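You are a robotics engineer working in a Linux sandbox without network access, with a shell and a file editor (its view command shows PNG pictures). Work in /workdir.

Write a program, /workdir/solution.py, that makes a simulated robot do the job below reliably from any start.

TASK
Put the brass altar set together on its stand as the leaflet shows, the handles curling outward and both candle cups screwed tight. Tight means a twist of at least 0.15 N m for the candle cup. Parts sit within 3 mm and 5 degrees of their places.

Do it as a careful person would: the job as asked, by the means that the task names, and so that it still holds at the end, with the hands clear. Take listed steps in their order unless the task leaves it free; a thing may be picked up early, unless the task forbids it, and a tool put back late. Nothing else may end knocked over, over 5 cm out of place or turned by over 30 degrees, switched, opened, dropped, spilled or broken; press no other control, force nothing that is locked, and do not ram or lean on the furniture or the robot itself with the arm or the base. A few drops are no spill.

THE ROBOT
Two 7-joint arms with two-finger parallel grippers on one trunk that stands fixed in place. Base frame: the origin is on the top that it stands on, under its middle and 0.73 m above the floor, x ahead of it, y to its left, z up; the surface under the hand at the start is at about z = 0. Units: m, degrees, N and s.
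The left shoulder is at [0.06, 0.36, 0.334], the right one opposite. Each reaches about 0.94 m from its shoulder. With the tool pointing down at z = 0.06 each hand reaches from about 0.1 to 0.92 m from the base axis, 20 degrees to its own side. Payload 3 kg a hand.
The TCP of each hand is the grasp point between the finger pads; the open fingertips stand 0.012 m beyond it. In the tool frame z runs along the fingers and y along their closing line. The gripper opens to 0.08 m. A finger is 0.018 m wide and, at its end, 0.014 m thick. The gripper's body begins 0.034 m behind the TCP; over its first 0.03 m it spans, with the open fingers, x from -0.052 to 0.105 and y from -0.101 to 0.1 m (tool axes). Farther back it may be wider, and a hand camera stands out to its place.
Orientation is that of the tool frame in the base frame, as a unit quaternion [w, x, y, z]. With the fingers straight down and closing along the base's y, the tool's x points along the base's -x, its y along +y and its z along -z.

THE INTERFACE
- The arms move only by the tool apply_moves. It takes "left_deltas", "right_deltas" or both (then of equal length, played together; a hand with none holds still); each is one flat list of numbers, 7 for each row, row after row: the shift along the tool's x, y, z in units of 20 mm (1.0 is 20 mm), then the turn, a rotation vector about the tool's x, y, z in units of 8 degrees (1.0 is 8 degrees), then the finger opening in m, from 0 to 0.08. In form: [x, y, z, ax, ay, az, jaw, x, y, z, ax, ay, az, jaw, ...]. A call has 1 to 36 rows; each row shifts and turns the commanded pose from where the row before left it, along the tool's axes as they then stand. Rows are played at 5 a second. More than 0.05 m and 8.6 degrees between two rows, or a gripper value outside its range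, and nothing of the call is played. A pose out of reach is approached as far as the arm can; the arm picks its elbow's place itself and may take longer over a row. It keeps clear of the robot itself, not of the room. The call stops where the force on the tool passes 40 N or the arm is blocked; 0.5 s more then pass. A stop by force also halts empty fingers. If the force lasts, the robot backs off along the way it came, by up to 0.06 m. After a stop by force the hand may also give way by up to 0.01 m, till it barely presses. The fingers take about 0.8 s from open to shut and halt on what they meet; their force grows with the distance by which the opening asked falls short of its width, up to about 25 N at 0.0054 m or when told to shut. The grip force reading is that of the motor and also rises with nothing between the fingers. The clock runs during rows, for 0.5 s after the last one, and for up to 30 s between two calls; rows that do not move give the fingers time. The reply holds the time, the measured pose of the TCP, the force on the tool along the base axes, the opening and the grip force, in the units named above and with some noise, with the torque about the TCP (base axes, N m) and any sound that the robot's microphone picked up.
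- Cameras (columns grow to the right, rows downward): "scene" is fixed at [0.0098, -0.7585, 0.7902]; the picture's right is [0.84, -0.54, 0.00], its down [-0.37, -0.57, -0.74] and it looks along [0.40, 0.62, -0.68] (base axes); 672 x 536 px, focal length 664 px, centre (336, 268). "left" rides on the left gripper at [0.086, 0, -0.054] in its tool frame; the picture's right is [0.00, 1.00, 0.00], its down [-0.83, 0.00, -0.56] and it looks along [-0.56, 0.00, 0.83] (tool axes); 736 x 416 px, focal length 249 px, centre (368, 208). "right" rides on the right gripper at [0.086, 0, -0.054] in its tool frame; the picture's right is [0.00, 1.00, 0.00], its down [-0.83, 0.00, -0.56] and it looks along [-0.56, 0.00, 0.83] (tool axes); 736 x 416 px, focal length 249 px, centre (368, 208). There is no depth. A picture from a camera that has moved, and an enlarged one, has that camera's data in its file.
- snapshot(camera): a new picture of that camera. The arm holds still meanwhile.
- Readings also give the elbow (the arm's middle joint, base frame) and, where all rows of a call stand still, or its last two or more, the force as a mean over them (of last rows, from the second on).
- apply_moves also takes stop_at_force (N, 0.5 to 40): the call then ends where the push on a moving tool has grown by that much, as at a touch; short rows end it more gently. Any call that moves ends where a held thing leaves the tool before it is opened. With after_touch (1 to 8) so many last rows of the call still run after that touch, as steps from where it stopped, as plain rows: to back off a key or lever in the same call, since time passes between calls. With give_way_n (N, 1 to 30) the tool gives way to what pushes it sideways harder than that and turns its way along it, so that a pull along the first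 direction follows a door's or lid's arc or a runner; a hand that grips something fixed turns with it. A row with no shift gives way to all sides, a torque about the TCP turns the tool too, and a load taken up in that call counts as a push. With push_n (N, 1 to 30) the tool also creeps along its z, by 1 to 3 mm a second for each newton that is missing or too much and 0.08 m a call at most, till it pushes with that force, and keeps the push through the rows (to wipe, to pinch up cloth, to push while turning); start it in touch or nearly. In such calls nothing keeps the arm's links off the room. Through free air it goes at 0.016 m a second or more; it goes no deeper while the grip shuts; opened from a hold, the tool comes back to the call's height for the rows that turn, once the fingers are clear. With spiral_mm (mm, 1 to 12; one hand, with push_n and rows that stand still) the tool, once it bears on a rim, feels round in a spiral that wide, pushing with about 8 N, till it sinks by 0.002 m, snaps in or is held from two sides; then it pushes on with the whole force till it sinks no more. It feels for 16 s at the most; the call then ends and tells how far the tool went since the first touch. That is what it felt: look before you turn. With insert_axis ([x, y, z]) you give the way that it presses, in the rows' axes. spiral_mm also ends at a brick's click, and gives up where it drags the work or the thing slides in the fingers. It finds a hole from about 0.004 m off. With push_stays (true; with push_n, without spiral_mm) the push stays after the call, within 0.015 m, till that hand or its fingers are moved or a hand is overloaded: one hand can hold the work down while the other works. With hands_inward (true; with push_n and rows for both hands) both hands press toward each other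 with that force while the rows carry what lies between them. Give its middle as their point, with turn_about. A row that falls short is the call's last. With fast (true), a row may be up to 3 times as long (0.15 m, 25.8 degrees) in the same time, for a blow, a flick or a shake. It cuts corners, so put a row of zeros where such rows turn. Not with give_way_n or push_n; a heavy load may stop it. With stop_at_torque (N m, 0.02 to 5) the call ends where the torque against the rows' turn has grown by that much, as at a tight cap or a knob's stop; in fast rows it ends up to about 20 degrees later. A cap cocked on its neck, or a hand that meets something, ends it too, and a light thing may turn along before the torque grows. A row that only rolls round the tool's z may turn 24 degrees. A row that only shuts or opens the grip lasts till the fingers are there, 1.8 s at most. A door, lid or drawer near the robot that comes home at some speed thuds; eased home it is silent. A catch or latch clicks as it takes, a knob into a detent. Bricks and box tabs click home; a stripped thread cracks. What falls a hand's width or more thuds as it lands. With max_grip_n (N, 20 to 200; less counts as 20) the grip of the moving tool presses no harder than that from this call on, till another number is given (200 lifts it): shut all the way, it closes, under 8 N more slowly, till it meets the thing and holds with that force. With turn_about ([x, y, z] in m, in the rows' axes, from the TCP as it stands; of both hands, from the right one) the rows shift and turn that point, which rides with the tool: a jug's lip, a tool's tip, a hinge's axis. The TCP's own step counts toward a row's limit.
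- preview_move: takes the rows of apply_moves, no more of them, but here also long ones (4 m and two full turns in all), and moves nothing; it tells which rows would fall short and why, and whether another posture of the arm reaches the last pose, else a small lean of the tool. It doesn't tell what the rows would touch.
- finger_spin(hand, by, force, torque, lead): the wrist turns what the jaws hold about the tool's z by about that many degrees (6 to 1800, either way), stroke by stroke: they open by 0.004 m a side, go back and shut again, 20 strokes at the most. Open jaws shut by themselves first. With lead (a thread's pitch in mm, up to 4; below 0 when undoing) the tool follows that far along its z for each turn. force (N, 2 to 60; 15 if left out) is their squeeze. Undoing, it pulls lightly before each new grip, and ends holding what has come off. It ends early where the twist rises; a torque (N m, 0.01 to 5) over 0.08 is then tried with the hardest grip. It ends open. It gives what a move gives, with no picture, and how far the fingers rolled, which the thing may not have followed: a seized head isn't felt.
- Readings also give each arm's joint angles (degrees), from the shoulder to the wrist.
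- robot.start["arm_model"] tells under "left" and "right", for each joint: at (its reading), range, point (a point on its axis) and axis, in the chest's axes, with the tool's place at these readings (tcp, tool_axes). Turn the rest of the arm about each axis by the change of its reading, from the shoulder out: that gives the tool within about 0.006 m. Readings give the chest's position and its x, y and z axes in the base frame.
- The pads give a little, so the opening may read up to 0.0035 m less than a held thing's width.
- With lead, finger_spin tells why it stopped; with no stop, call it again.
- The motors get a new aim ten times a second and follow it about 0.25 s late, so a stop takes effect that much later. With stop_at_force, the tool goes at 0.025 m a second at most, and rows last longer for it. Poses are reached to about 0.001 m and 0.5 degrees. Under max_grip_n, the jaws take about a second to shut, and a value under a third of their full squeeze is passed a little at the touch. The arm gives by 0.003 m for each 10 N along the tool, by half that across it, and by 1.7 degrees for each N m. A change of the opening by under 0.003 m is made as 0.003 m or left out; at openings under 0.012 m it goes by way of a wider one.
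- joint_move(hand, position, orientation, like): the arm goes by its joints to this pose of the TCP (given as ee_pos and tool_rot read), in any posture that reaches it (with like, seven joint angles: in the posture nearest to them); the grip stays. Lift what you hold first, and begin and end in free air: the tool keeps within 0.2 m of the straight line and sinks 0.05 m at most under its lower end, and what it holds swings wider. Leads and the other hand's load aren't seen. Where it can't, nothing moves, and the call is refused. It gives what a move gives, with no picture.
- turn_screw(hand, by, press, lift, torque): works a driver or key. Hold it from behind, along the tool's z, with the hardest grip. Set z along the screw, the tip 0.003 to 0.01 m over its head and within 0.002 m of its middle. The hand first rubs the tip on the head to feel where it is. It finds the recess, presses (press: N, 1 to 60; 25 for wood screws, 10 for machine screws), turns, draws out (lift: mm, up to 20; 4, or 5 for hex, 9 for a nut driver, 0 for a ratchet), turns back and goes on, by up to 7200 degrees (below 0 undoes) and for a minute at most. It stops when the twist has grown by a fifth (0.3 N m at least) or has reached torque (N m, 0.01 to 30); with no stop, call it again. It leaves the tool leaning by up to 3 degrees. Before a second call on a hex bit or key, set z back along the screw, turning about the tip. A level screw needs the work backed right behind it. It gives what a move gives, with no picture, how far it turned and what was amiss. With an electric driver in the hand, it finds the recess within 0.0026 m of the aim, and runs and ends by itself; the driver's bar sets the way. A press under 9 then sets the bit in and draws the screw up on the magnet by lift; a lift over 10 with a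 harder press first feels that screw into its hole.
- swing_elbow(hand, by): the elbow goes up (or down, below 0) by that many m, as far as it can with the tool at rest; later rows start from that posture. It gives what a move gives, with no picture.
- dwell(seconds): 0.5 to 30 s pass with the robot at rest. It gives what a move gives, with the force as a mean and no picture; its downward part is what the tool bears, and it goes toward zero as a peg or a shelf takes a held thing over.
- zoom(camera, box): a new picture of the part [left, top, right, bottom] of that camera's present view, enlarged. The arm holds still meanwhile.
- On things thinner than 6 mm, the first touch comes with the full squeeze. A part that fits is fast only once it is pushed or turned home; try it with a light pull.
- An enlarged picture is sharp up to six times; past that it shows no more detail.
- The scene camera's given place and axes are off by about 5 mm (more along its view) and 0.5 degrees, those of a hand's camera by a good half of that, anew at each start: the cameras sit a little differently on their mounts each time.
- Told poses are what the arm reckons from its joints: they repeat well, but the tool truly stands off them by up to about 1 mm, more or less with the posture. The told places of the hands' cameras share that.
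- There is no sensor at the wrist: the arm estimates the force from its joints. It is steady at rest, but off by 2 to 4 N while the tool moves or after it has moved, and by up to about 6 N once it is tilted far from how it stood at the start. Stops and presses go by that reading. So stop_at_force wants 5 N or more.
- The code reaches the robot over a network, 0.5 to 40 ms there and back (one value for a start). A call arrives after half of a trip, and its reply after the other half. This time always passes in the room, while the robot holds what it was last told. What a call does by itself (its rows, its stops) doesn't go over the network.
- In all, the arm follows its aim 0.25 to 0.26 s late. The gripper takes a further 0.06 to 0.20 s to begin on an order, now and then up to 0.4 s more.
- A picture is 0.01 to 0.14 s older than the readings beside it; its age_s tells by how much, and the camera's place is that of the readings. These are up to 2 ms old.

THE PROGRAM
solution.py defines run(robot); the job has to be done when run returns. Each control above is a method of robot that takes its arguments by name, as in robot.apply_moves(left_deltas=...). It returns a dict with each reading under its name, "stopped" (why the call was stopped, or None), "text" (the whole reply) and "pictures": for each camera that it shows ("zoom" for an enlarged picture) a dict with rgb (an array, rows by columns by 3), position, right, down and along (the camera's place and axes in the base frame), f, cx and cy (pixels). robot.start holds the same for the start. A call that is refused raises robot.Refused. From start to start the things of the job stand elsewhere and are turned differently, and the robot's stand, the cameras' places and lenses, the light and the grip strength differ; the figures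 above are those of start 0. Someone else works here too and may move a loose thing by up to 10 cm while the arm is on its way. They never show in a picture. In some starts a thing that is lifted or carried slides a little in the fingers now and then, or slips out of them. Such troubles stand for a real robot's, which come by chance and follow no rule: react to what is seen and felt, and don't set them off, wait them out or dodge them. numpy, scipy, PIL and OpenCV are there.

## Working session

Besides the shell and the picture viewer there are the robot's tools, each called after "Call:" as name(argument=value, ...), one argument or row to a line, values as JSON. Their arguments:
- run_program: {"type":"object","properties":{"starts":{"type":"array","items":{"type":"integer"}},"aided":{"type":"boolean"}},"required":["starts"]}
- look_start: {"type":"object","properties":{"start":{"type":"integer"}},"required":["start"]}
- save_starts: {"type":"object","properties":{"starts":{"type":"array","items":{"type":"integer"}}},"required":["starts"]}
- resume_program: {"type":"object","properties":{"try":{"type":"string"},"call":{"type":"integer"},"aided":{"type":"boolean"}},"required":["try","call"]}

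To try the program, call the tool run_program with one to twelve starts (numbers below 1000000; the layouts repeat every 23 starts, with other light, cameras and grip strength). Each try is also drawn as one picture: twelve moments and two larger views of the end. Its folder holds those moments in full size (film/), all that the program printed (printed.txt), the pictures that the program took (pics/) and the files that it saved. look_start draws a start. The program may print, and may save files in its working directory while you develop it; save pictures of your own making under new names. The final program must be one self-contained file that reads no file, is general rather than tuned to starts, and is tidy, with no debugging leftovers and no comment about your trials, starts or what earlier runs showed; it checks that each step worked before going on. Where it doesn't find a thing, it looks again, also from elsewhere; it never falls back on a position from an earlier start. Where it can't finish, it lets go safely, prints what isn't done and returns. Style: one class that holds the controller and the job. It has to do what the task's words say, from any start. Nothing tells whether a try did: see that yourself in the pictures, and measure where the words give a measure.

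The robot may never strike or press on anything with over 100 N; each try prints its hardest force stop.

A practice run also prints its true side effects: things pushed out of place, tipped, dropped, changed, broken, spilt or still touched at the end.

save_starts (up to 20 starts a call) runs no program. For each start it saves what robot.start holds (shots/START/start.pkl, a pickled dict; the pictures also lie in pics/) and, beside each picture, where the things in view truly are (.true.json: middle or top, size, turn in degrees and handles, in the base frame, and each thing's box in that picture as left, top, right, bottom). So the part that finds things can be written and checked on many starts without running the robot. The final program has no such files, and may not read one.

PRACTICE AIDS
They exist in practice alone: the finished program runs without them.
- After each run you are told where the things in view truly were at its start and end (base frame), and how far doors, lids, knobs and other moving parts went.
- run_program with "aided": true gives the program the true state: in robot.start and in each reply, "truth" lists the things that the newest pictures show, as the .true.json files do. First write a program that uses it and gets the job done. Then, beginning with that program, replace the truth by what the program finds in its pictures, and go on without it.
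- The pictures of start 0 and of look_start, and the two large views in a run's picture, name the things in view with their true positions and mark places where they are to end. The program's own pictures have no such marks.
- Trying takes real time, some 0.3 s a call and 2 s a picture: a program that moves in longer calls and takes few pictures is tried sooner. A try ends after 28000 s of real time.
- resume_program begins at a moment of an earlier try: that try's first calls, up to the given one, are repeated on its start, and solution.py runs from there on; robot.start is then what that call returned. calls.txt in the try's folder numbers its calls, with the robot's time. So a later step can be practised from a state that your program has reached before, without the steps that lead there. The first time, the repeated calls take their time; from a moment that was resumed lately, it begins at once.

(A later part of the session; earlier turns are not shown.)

Call:
run_program(
  starts=[30,31,29,33,36,37,39,40,41,43,45],
  aided=true,
)

```text
start 30: the program ran to its end; ended at 1178 s after 744 calls; force stops 0; side effects: none; picture: runs/028_start30/film.png
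truly, at the start (base frame, m): brass censer middle [0.44, 0.338, 0.064], turned 93.0 degrees; censer handle middle [0.45, 0.176, 0.049], turned 90.0 degrees; censer handle middle [0.45, 0.013, 0.049], turned -90.0 degrees; censer lid middle [0.279, -0.126, 0.04], turned -147.0 degrees; candlestick stem middle [0.233, 0.382, 0.045], turned -73.0 degrees; drip pan middle [0.326, 0.481, 0.021], turned -13.0 degrees; red candle middle [0.45, 0.255, 0.05], turned -90.0 degrees; candlestick stem middle [0.623, -0.152, 0.015], turned 86.0 degrees; drip pan middle [0.505, -0.294, 0.022], turned 22.0 degrees; red candle middle [0.45, -0.065, 0.05], turned -90.0 degrees; candle cup middle [0.432, 0.478, 0.026], turned 7.0 degrees; candle cup middle [0.432, -0.199, 0.026], turned -11.0 degrees; altar set leaflet middle [0.643, 0.09, 0.133], turned -91.0 degrees; rosewood stand middle [0.335, 0.095, 0.085], turned -90.0 degrees; felt board middle [0.375, 0.095, 0.014], turned -90.0 degrees
truly, at the end (base frame, m): brass censer middle [0.334, 0.094, 0.081], turned -90.0 degrees; censer handle middle [0.334, 0.146, 0.13], turned 91.0 degrees; censer handle middle [0.334, 0.042, 0.13], turned -90.0 degrees; censer lid middle [0.334, 0.094, 0.152], turned -140.0 degrees; candlestick stem middle [0.334, 0.216, 0.097], turned -36.0 degrees; drip pan middle [0.334, 0.217, 0.139], turned -90.0 degrees; red candle middle [0.335, 0.217, 0.201], turned -75.0 degrees; candlestick stem middle [0.334, -0.027, 0.097], turned -128.0 degrees; drip pan middle [0.334, -0.028, 0.139], turned 44.0 degrees; red candle middle [0.335, -0.027, 0.201], turned -74.0 degrees; candle cup middle [0.335, 0.217, 0.164], turned 16.0 degrees; candle cup middle [0.334, -0.027, 0.164], turned -105.0 degrees
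truly, parts that move: herb spinner crank turns from 0 (shut) to 360 (open) degrees: -0 at the start, -0 to -0 on the way, -0 at the end
The altar set is assembled.

start 31: the program ran to its end; ended at 1215 s after 774 calls; force stops 0; side effects: none; picture: runs/028_start31/film.png
truly, at the start (base frame, m): brass censer middle [0.369, 0.686, 0.042], turned 140.0 degrees; censer handle middle [0.4, 0.227, 0.049], turned 90.0 degrees; censer handle middle [0.4, 0.064, 0.049], turned -90.0 degrees; censer lid middle [0.188, -0.108, 0.04], turned 156.0 degrees; candlestick stem middle [0.188, 0.461, 0.045], turned 78.0 degrees; drip pan middle [0.222, 0.376, 0.021], turned -89.0 degrees; red candle middle [0.4, 0.305, 0.05], turned -90.0 degrees; drip pan middle [0.455, -0.226, 0.022], turned 54.0 degrees; red candle middle [0.4, -0.015, 0.05], turned -90.0 degrees; candle cup middle [0.415, 0.521, 0.026], turned -85.0 degrees; candle cup middle [0.365, -0.256, 0.026], turned 18.0 degrees; altar set leaflet middle [0.593, 0.116, 0.133], turned -90.0 degrees; felt board middle [0.325, 0.145, 0.014], turned -90.0 degrees; rosewood stand middle [0.285, 0.145, 0.085], turned -90.0 degrees; herb spinner crank middle [0.453, 0.885, 0.248], turned to -0.0 degrees (shut 0.0, open 360.0); kumquat middle [0.26, 0.83, 0.105], turned -93.0 degrees
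truly, at the end (base frame, m): brass censer middle [0.284, 0.144, 0.081], turned -90.0 degrees; censer handle middle [0.285, 0.196, 0.13], turned 90.0 degrees; censer handle middle [0.284, 0.091, 0.13], turned -90.0 degrees; censer lid middle [0.285, 0.144, 0.152], turned 155.0 degrees; candlestick stem middle [0.285, 0.266, 0.097], turned 41.0 degrees; drip pan middle [0.286, 0.267, 0.139], turned -89.0 degrees; red candle middle [0.285, 0.267, 0.201], turned -105.0 degrees; candlestick stem middle [0.285, 0.022, 0.097], turned -141.0 degrees; drip pan middle [0.285, 0.023, 0.139], turned 70.0 degrees; red candle middle [0.285, 0.022, 0.201], turned -75.0 degrees; candle cup middle [0.285, 0.267, 0.164], turned 2.0 degrees; candle cup middle [0.285, 0.023, 0.164], turned -93.0 degrees; herb spinner crank middle [0.453, 0.885, 0.248], turned to -0.0 degrees (shut 0.0, open 360.0); kumquat middle [0.26, 0.83, 0.105], turned -93.0 degrees
truly, parts that move: herb spinner crank turns from 0 (shut) to 360 (open) degrees: -0 at the start, -0 to -0 on the way, -0 at the end
The altar set is assembled.

start 29: the program ran to its end; ended at 1409 s after 1055 calls; force stops 0; side effects: none; picture: runs/028_start29/film.png
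truly, at the start (base frame, m): brass censer middle [0.473, 0.27, 0.064], turned -90.0 degrees; censer handle middle [0.45, 0.077, 0.049], turned 90.0 degrees; censer handle middle [0.45, -0.087, 0.049], turned -90.0 degrees; censer lid middle [0.327, -0.407, 0.04], turned -41.0 degrees; candlestick stem middle [0.241, -0.106, 0.045], turned -76.0 degrees; drip pan middle [0.321, 0.37, 0.021], turned 39.0 degrees; red candle middle [0.45, 0.155, 0.05], turned -90.0 degrees; candlestick stem middle [0.481, -0.429, 0.045], turned 40.0 degrees; drip pan middle [0.501, -0.337, 0.022], turned -23.0 degrees; red candle middle [0.45, -0.165, 0.05], turned -90.0 degrees; candle cup middle [0.399, 0.258, 0.026], turned -32.0 degrees; candle cup middle [0.511, -0.266, 0.026], turned -80.0 degrees; altar set leaflet middle [0.64, -0.005, 0.133], turned -90.0 degrees; felt board middle [0.375, -0.005, 0.014], turned -90.0 degrees; rosewood stand middle [0.335, -0.005, 0.085], turned -90.0 degrees
truly, at the end (base frame, m): brass censer middle [0.335, -0.005, 0.081], turned -89.0 degrees; censer handle middle [0.335, 0.048, 0.13], turned 91.0 degrees; censer handle middle [0.336, -0.057, 0.13], turned -90.0 degrees; censer lid middle [0.336, -0.005, 0.152], turned 19.0 degrees; candlestick stem middle [0.241, -0.106, 0.045], turned -76.0 degrees; drip pan middle [0.321, 0.37, 0.021], turned 39.0 degrees; red candle middle [0.45, 0.155, 0.05], turned -90.0 degrees; candlestick stem middle [0.481, -0.429, 0.045], turned 40.0 degrees; drip pan middle [0.501, -0.337, 0.022], turned -23.0 degrees; red candle middle [0.45, -0.165, 0.05], turned -90.0 degrees; candle cup middle [0.401, 0.261, 0.026], turned 54.0 degrees; candle cup middle [0.514, -0.266, 0.026], turned -1.0 degrees
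truly, parts that move: herb spinner crank turns from 0 (shut) to 360 (open) degrees: -0 at the start, -0 to -0 on the way, -0 at the end
Not done: left stem, right stem, left pan, right pan, left cup, right cup, left candle, right candle

start 33: the program ran to its end; ended at 1241 s after 828 calls; force stops 0; side effects: none; picture: runs/028_start33/film.png
truly, at the start (base frame, m): brass censer middle [0.478, 0.315, 0.064], turned 92.0 degrees; censer handle middle [0.45, 0.076, 0.049], turned 90.0 degrees; censer handle middle [0.45, -0.087, 0.049], turned -90.0 degrees; censer lid middle [0.316, -0.428, 0.04], turned 14.0 degrees; candlestick stem middle [0.271, 0.195, 0.045], turned 155.0 degrees; drip pan middle [0.327, 0.378, 0.021], turned -2.0 degrees; red candle middle [0.45, 0.155, 0.05], turned -90.0 degrees; candlestick stem middle [0.51, -0.298, 0.045], turned -142.0 degrees; drip pan middle [0.411, -0.334, 0.021], turned -78.0 degrees; red candle middle [0.45, -0.165, 0.05], turned -90.0 degrees; candle cup middle [0.366, 0.261, 0.026], turned 3.0 degrees; candle cup middle [0.413, -0.237, 0.026], turned -111.0 degrees; altar set leaflet middle [0.64, -0.005, 0.133], turned -90.0 degrees; felt board middle [0.375, -0.005, 0.014], turned -90.0 degrees; rosewood stand middle [0.335, -0.005, 0.085], turned -90.0 degrees
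truly, at the end (base frame, m): brass censer middle [0.335, -0.004, 0.081], turned -90.0 degrees; censer handle middle [0.335, 0.048, 0.13], turned 90.0 degrees; censer handle middle [0.335, -0.057, 0.13], turned -90.0 degrees; censer lid middle [0.334, -0.004, 0.152], turned 74.0 degrees; candlestick stem middle [0.335, 0.117, 0.097], turned 138.0 degrees; drip pan middle [0.335, 0.116, 0.139], turned 59.0 degrees; red candle middle [0.335, 0.116, 0.201], turned -105.0 degrees; candlestick stem middle [0.333, -0.128, 0.097], turned -158.0 degrees; drip pan middle [0.334, -0.128, 0.139], turned -93.0 degrees; red candle middle [0.334, -0.127, 0.201], turned -90.0 degrees; candle cup middle [0.335, 0.117, 0.164], turned 30.0 degrees; candle cup middle [0.334, -0.127, 0.164], turned -77.0 degrees
truly, parts that move: herb spinner crank turns from 0 (shut) to 360 (open) degrees: -0 at the start, -0 to -0 on the way, -0 at the end
The altar set is assembled.

start 36: the program ran to its end; ended at 3676 s after 2810 calls; force stops 7, the hardest at 40 N; side effects: none; picture: runs/028_start36/film.png
truly, at the start (base frame, m): brass censer middle [0.373, 0.369, 0.064], turned 143.0 degrees; censer handle middle [0.45, 0.077, 0.049], turned 90.0 degrees; censer handle middle [0.45, -0.087, 0.049], turned -90.0 degrees; censer lid middle [0.317, -0.382, 0.04], turned 97.0 degrees; candlestick stem middle [0.347, 0.252, 0.045], turned 38.0 degrees; drip pan middle [0.245, 0.271, 0.021], turned 51.0 degrees; red candle middle [0.45, 0.155, 0.05], turned -90.0 degrees; candlestick stem middle [0.471, -0.312, 0.045], turned 48.0 degrees; drip pan middle [0.393, -0.326, 0.021], turned -7.0 degrees; red candle middle [0.45, -0.165, 0.05], turned -90.0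 degrees; candle cup middle [0.486, 0.418, 0.026], turned -135.0 degrees; candle cup middle [0.39, -0.492, 0.014], turned 93.0 degrees; altar set leaflet middle [0.64, -0.005, 0.133], turned -90.0 degrees; rosewood stand middle [0.335, -0.005, 0.085], turned -90.0 degrees; felt board middle [0.375, -0.005, 0.014], turned -90.0 degrees
truly, at the end (base frame, m): brass censer middle [0.434, 0.021, 0.054], turned -77.0 degrees; censer handle middle [0.487, 0.081, 0.015], turned 132.0 degrees; censer handle middle [0.491, -0.018, 0.035], turned -74.0 degrees; censer lid middle [0.514, 0.045, 0.034], turned 59.0 degrees; candlestick stem middle [0.322, 0.132, 0.097], turned 40.0 degrees; drip pan middle [0.323, 0.132, 0.139], turned 27.0 degrees; red candle middle [0.45, 0.155, 0.05], turned -90.0 degrees; candlestick stem middle [0.376, -0.106, 0.097], turned 63.0 degrees; drip pan middle [0.376, -0.106, 0.139], turned 26.0 degrees; red candle middle [0.45, -0.165, 0.05], turned -90.0 degrees; candle cup middle [0.323, 0.132, 0.165], turned -16.0 degrees; candle cup middle [0.471, -0.383, 0.03], turned 158.0 degrees; herb spinner crank middle [0.503, 0.735, 0.248], turned to -0.0 degrees (shut 0.0, open 360.0); lime middle [0.23, 0.68, 0.111], turned -80.0 degrees; kumquat middle [0.31, 0.68, 0.105], turned -93.0 degrees; sponge middle [0.25, 0.77, 0.106]
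truly, parts that move: herb spinner crank turns from 0 (shut) to 360 (open) degrees: -0 at the start, -0 to -0 on the way, -0 at the end
Not done: left cup, right cup, left candle, right candle

start 37: the program ran to its end; ended at 973 s after 612 calls; force stops 1, the hardest at 40 N; side effects: none; picture: runs/028_start37/film.png
truly, at the start (base frame, m): brass censer middle [0.441, 0.401, 0.064], turned 89.0 degrees; censer handle middle [0.45, 0.177, 0.049], turned 90.0 degrees; censer handle middle [0.45, 0.013, 0.049], turned -90.0 degrees; candlestick stem middle [0.287, 0.509, 0.045], turned -131.0 degrees; drip pan middle [0.312, 0.345, 0.021], turned 72.0 degrees; red candle middle [0.45, 0.255, 0.05], turned -90.0 degrees; candlestick stem middle [0.462, -0.14, 0.045], turned 135.0 degrees; drip pan middle [0.36, -0.135, 0.021], turned 115.0 degrees; red candle middle [0.45, -0.065, 0.05], turned -90.0 degrees; candle cup middle [0.364, 0.549, 0.014], turned 111.0 degrees; candle cup middle [0.405, -0.366, 0.014], turned -78.0 degrees; altar set leaflet middle [0.641, 0.128, 0.133], turned -90.0 degrees; felt board middle [0.375, 0.095, 0.014], turned -90.0 degrees; rosewood stand middle [0.335, 0.095, 0.085], turned -90.0 degrees
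truly, at the end (base frame, m): brass censer middle [0.336, 0.095, 0.081], turned -89.0 degrees; censer handle middle [0.334, 0.147, 0.13], turned 91.0 degrees; censer handle middle [0.336, 0.042, 0.13], turned -90.0 degrees; censer lid middle [0.335, 0.094, 0.152], turned 18.0 degrees; candlestick stem middle [0.335, 0.217, 0.097], turned -151.0 degrees; drip pan middle [0.335, 0.216, 0.139], turned 87.0 degrees; red candle middle [0.335, 0.217, 0.201], turned -75.0 degrees; candlestick stem middle [0.335, -0.028, 0.097], turned 134.0 degrees; drip pan middle [0.336, -0.027, 0.139], turned 115.0 degrees; red candle middle [0.335, -0.027, 0.201], turned -75.0 degrees; candle cup middle [0.335, 0.217, 0.164], turned 87.0 degrees; candle cup middle [0.335, -0.027, 0.164], turned 4.0 degrees
truly, parts that move: herb spinner crank turns from 0 (shut) to 360 (open) degrees: -0 at the start, -0 to -0 on the way, -0 at the end
The altar set is assembled.

start 39: the program ran to its end; ended at 1005 s after 621 calls; force stops 0; side effects: none; picture: runs/028_start39/film.png
truly, at the start (base frame, m): brass censer middle [0.479, 0.442, 0.064], turned 64.0 degrees; censer handle middle [0.45, 0.177, 0.049], turned 90.0 degrees; censer handle middle [0.45, 0.013, 0.049], turned -90.0 degrees; candlestick stem middle [0.274, 0.487, 0.045], turned 153.0 degrees; drip pan middle [0.256, 0.335, 0.021], turned 124.0 degrees; red candle middle [0.45, 0.255, 0.05], turned -90.0 degrees; candlestick stem middle [0.453, -0.141, 0.045], turned -169.0 degrees; drip pan middle [0.497, -0.245, 0.021], turned -81.0 degrees; red candle middle [0.45, -0.065, 0.05], turned -90.0 degrees; candle cup middle [0.372, 0.433, 0.026], turned 23.0 degrees; candle cup middle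 [0.368, -0.175, 0.026], turned 174.0 degrees; altar set leaflet middle [0.64, 0.095, 0.133], turned -90.0 degrees; felt board middle [0.375, 0.095, 0.014], turned -90.0 degrees; rosewood stand middle [0.335, 0.095, 0.085], turned -90.0 degrees
truly, at the end (base frame, m): brass censer middle [0.335, 0.095, 0.081], turned -89.0 degrees; censer handle middle [0.334, 0.148, 0.13], turned 91.0 degrees; censer handle middle [0.335, 0.043, 0.13], turned -89.0 degrees; censer lid middle [0.334, 0.095, 0.152], turned -35.0 degrees; candlestick stem middle [0.334, 0.216, 0.097], turned 131.0 degrees; drip pan middle [0.334, 0.217, 0.139], turned 124.0 degrees; red candle middle [0.335, 0.217, 0.201], turned -75.0 degrees; candlestick stem middle [0.335, -0.028, 0.097], turned -154.0 degrees; drip pan middle [0.335, -0.027, 0.139], turned -67.0 degrees; red candle middle [0.335, -0.027, 0.201], turned -75.0 degrees; candle cup middle [0.335, 0.217, 0.164], turned 33.0 degrees; candle cup middle [0.335, -0.027, 0.164], turned -24.0 degrees
The altar set is assembled.

start 40: the program ran to its end; ended at 997 s after 650 calls; force stops 0; side effects: none; picture: runs/028_start40/film.png
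truly, at the start (base frame, m): brass censer middle [0.448, 0.423, 0.064], turned 3.0 degrees; censer handle middle [0.45, 0.226, 0.049], turned 90.0 degrees; censer handle middle [0.45, 0.063, 0.049], turned -90.0 degrees; censer lid middle [0.286, -0.113, 0.04], turned -96.0 degrees; candlestick stem middle [0.317, 0.456, 0.045], turned -67.0 degrees; drip pan middle [0.262, 0.377, 0.021], turned 106.0 degrees; red candle middle [0.45, 0.305, 0.05], turned -90.0 degrees; candlestick stem middle [0.499, -0.213, 0.045], turned 80.0 degrees; drip pan middle [0.409, -0.203, 0.021], turned -27.0 degrees; red candle middle [0.45, -0.015, 0.05], turned -90.0 degrees; candle cup middle [0.327, 0.617, 0.014], turned -47.0 degrees; candle cup middle [0.375, -0.304, 0.014], turned -176.0 degrees; altar set leaflet middle [0.64, 0.145, 0.133], turned -90.0 degrees; felt board middle [0.375, 0.145, 0.014], turned -90.0 degrees; rosewood stand middle [0.335, 0.145, 0.085], turned -90.0 degrees
truly, at the end (base frame, m): brass censer middle [0.335, 0.144, 0.081], turned -90.0 degrees; censer handle middle [0.334, 0.196, 0.13], turned 90.0 degrees; censer handle middle [0.335, 0.092, 0.13], turned -90.0 degrees; censer lid middle [0.334, 0.145, 0.152], turned -81.0 degrees; candlestick stem middle [0.335, 0.267, 0.097], turned -74.0 degrees; drip pan middle [0.336, 0.267, 0.139], turned 106.0 degrees; red candle middle [0.336, 0.267, 0.201], turned -68.0 degrees; candlestick stem middle [0.335, 0.023, 0.097], turned 66.0 degrees; drip pan middle [0.335, 0.023, 0.139], turned 4.0 degrees; red candle middle [0.334, 0.023, 0.201], turned -90.0 degrees; candle cup middle [0.335, 0.267, 0.164], turned -180.0 degrees; candle cup middle [0.334, 0.023, 0.164], turned -73.0 degrees
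truly, parts that move: herb spinner crank turns from 0 (shut) to 360 (open) degrees: -0 at the start, -0 to -0 on the way, -0 at the end
The altar set is assembled.

start 41: the program ran to its end; ended at 1077 s after 673 calls; force stops 0; side effects: none; picture: runs/028_start41/film.png
truly, at the start (base frame, m): brass censer middle [0.485, 0.356, 0.064], turned -8.0 degrees; censer handle middle [0.45, 0.077, 0.049], turned 90.0 degrees; censer handle middle [0.45, -0.086, 0.049], turned -90.0 degrees; censer lid middle [0.327, -0.376, 0.04], turned -55.0 degrees; candlestick stem middle [0.245, -0.077, 0.045], turned 136.0 degrees; drip pan middle [0.262, 0.291, 0.021], turned -98.0 degrees; red candle middle [0.45, 0.155, 0.05], turned -90.0 degrees; candlestick stem middle [0.437, -0.278, 0.045], turned -93.0 degrees; drip pan middle [0.506, -0.29, 0.022], turned 88.0 degrees; red candle middle [0.45, -0.165, 0.05], turned -90.0 degrees; candle cup middle [0.405, 0.235, 0.026], turned -65.0 degrees; candle cup middle [0.497, -0.402, 0.026], turned -16.0 degrees; altar set leaflet middle [0.64, -0.005, 0.133], turned -90.0 degrees; rosewood stand middle [0.335, -0.005, 0.085], turned -90.0 degrees; felt board middle [0.375, -0.005, 0.014], turned -90.0 degrees
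truly, at the end (base frame, m): brass censer middle [0.334, -0.004, 0.081], turned -90.0 degrees; censer handle middle [0.334, 0.048, 0.13], turned 90.0 degrees; censer handle middle [0.334, -0.057, 0.13], turned -90.0 degrees; censer lid middle [0.333, -0.004, 0.152], turned 6.0 degrees; candlestick stem middle [0.335, 0.118, 0.097], turned -15.0 degrees; drip pan middle [0.335, 0.118, 0.139], turned -143.0 degrees; red candle middle [0.335, 0.117, 0.201], turned -105.0 degrees; candlestick stem middle [0.335, -0.127, 0.097], turned -93.0 degrees; drip pan middle [0.334, -0.127, 0.139], turned 58.0 degrees; red candle middle [0.335, -0.127, 0.201], turned -90.0 degrees; candle cup middle [0.335, 0.117, 0.164], turned 31.0 degrees; candle cup middle [0.335, -0.127, 0.164], turned -75.0 degrees
truly, parts that move: herb spinner crank turns from 0 (shut) to 360 (open) degrees: -0 at the start, -0 to -0 on the way, -0 at the end
The altar set is assembled.

start 43: the program ran to its end; ended at 596 s after 406 calls; force stops 0; side effects: none; picture: runs/028_start43/film.png
truly, at the start (base frame, m): brass censer middle [0.434, 0.393, 0.064], turned 14.0 degrees; censer handle middle [0.45, 0.176, 0.049], turned 90.0 degrees; censer handle middle [0.45, 0.013, 0.049], turned -90.0 degrees; censer lid middle [0.265, -0.145, 0.04], turned -138.0 degrees; candlestick stem middle [0.305, 0.483, 0.045], turned 174.0 degrees; drip pan middle [0.233, 0.339, 0.021], turned -81.0 degrees; red candle middle [0.45, 0.255, 0.05], turned -90.0 degrees; candlestick stem middle [0.464, -0.324, 0.045], turned -130.0 degrees; drip pan middle [0.434, -0.141, 0.021], turned 155.0 degrees; red candle middle [0.45, -0.065, 0.05], turned -90.0 degrees; candle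 cup middle [0.557, 0.392, 0.014], turned 76.0 degrees; candle cup middle [0.379, -0.375, 0.014], turned -101.0 degrees; altar set leaflet middle [0.64, 0.095, 0.133], turned -90.0 degrees; felt board middle [0.375, 0.095, 0.014], turned -90.0 degrees; rosewood stand middle [0.335, 0.095, 0.085], turned -90.0 degrees
truly, at the end (base frame, m): brass censer middle [0.336, 0.094, 0.081], turned -90.0 degrees; censer handle middle [0.336, 0.146, 0.13], turned 90.0 degrees; censer handle middle [0.335, 0.042, 0.13], turned -90.0 degrees; censer lid middle [0.336, 0.094, 0.152], turned -123.0 degrees; candlestick stem middle [0.336, 0.216, 0.097], turned 166.0 degrees; drip pan middle [0.233, 0.339, 0.021], turned -81.0 degrees; red candle middle [0.45, 0.255, 0.05], turned -90.0 degrees; candlestick stem middle [0.335, -0.027, 0.097], turned -100.0 degrees; drip pan middle [0.434, -0.141, 0.021], turned 155.0 degrees; red candle middle [0.45, -0.065, 0.05], turned -90.0 degrees; candle cup middle [0.557, 0.392, 0.014], turned 76.0 degrees; candle cup middle [0.379, -0.375, 0.014], turned -101.0 degrees
Not done: left pan, right pan, left cup, right cup, left candle, right candle

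start 45: the program ran to its end; ended at 1045 s after 701 calls; force stops 0; side effects: none; picture: runs/028_start45/film.png
truly, at the start (base frame, m): brass censer middle [0.453, 0.255, 0.064], turned 148.0 degrees; censer handle middle [0.45, 0.076, 0.049], turned 90.0 degrees; censer handle middle [0.45, -0.087, 0.049], turned -90.0 degrees; censer lid middle [0.32, -0.412, 0.04], turned 78.0 degrees; candlestick stem middle [0.321, 0.27, 0.045], turned -14.0 degrees; drip pan middle [0.32, 0.369, 0.021], turned 25.0 degrees; red candle middle [0.45, 0.155, 0.05], turned -90.0 degrees; candlestick stem middle [0.492, -0.378, 0.045], turned -16.0 degrees; drip pan middle [0.451, -0.454, 0.011], turned -78.0 degrees; red candle middle [0.45, -0.165, 0.05], turned -90.0 degrees; candle cup middle [0.45, 0.364, 0.026], turned -157.0 degrees; candle cup middle [0.408, -0.249, 0.026], turned -126.0 degrees; altar set leaflet middle [0.641, -0.001, 0.133], turned -90.0 degrees; felt board middle [0.375, -0.005, 0.014], turned -90.0 degrees; rosewood stand middle [0.335, -0.005, 0.085], turned -90.0 degrees
truly, at the end (base frame, m): brass censer middle [0.334, -0.004, 0.081], turned -90.0 degrees; censer handle middle [0.334, 0.049, 0.13], turned 90.0 degrees; censer handle middle [0.334, -0.056, 0.13], turned -90.0 degrees; censer lid middle [0.333, -0.004, 0.152], turned 154.0 degrees; candlestick stem middle [0.334, 0.118, 0.097], turned -13.0 degrees; drip pan middle [0.335, 0.118, 0.139], turned 84.0 degrees; red candle middle [0.335, 0.118, 0.201], turned -105.0 degrees; candlestick stem middle [0.333, -0.126, 0.097], turned -26.0 degrees; drip pan middle [0.334, -0.126, 0.139], turned -120.0 degrees; red candle middle [0.334, -0.126,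 0.201], turned -90.0 degrees; candle cup middle [0.334, 0.118, 0.164], turned -39.0 degrees; candle cup middle [0.334, -0.126, 0.164], turned -46.0 degrees; herb spinner crank middle [0.503, 0.735, 0.248], turned to -0.0 degrees (shut 0.0, open 360.0); lime middle [0.23, 0.68, 0.111], turned -80.0 degrees; kumquat middle [0.31, 0.68, 0.105], turned -93.0 degrees; sponge middle [0.25, 0.77, 0.106]
truly, parts that move: herb spinner crank turns from 0 (shut) to 360 (open) degrees: -0 at the start, -0 to -0 on the way, -0 at the end
The altar set is assembled.
```

```bash
cd /workdir && wc -l src/*.py && cat build.sh
```

```text
   97 src/10_head.py
  192 src/20_shapes.py
  304 src/30_arm.py
  185 src/40_see.py
  367 src/50_find.py
  371 src/60_handle.py
  216 src/70_job.py
    4 src/99_run.py
 1736 total
#!/bin/bash
cd /workdir
if [ -n "$1" ]; then cat $(ls src/*.py | grep -v 99_) dev/common.py "$@" > solution.py; else cat src/*.py > solution.py; fi
python3 -m py_compile solution.py
```

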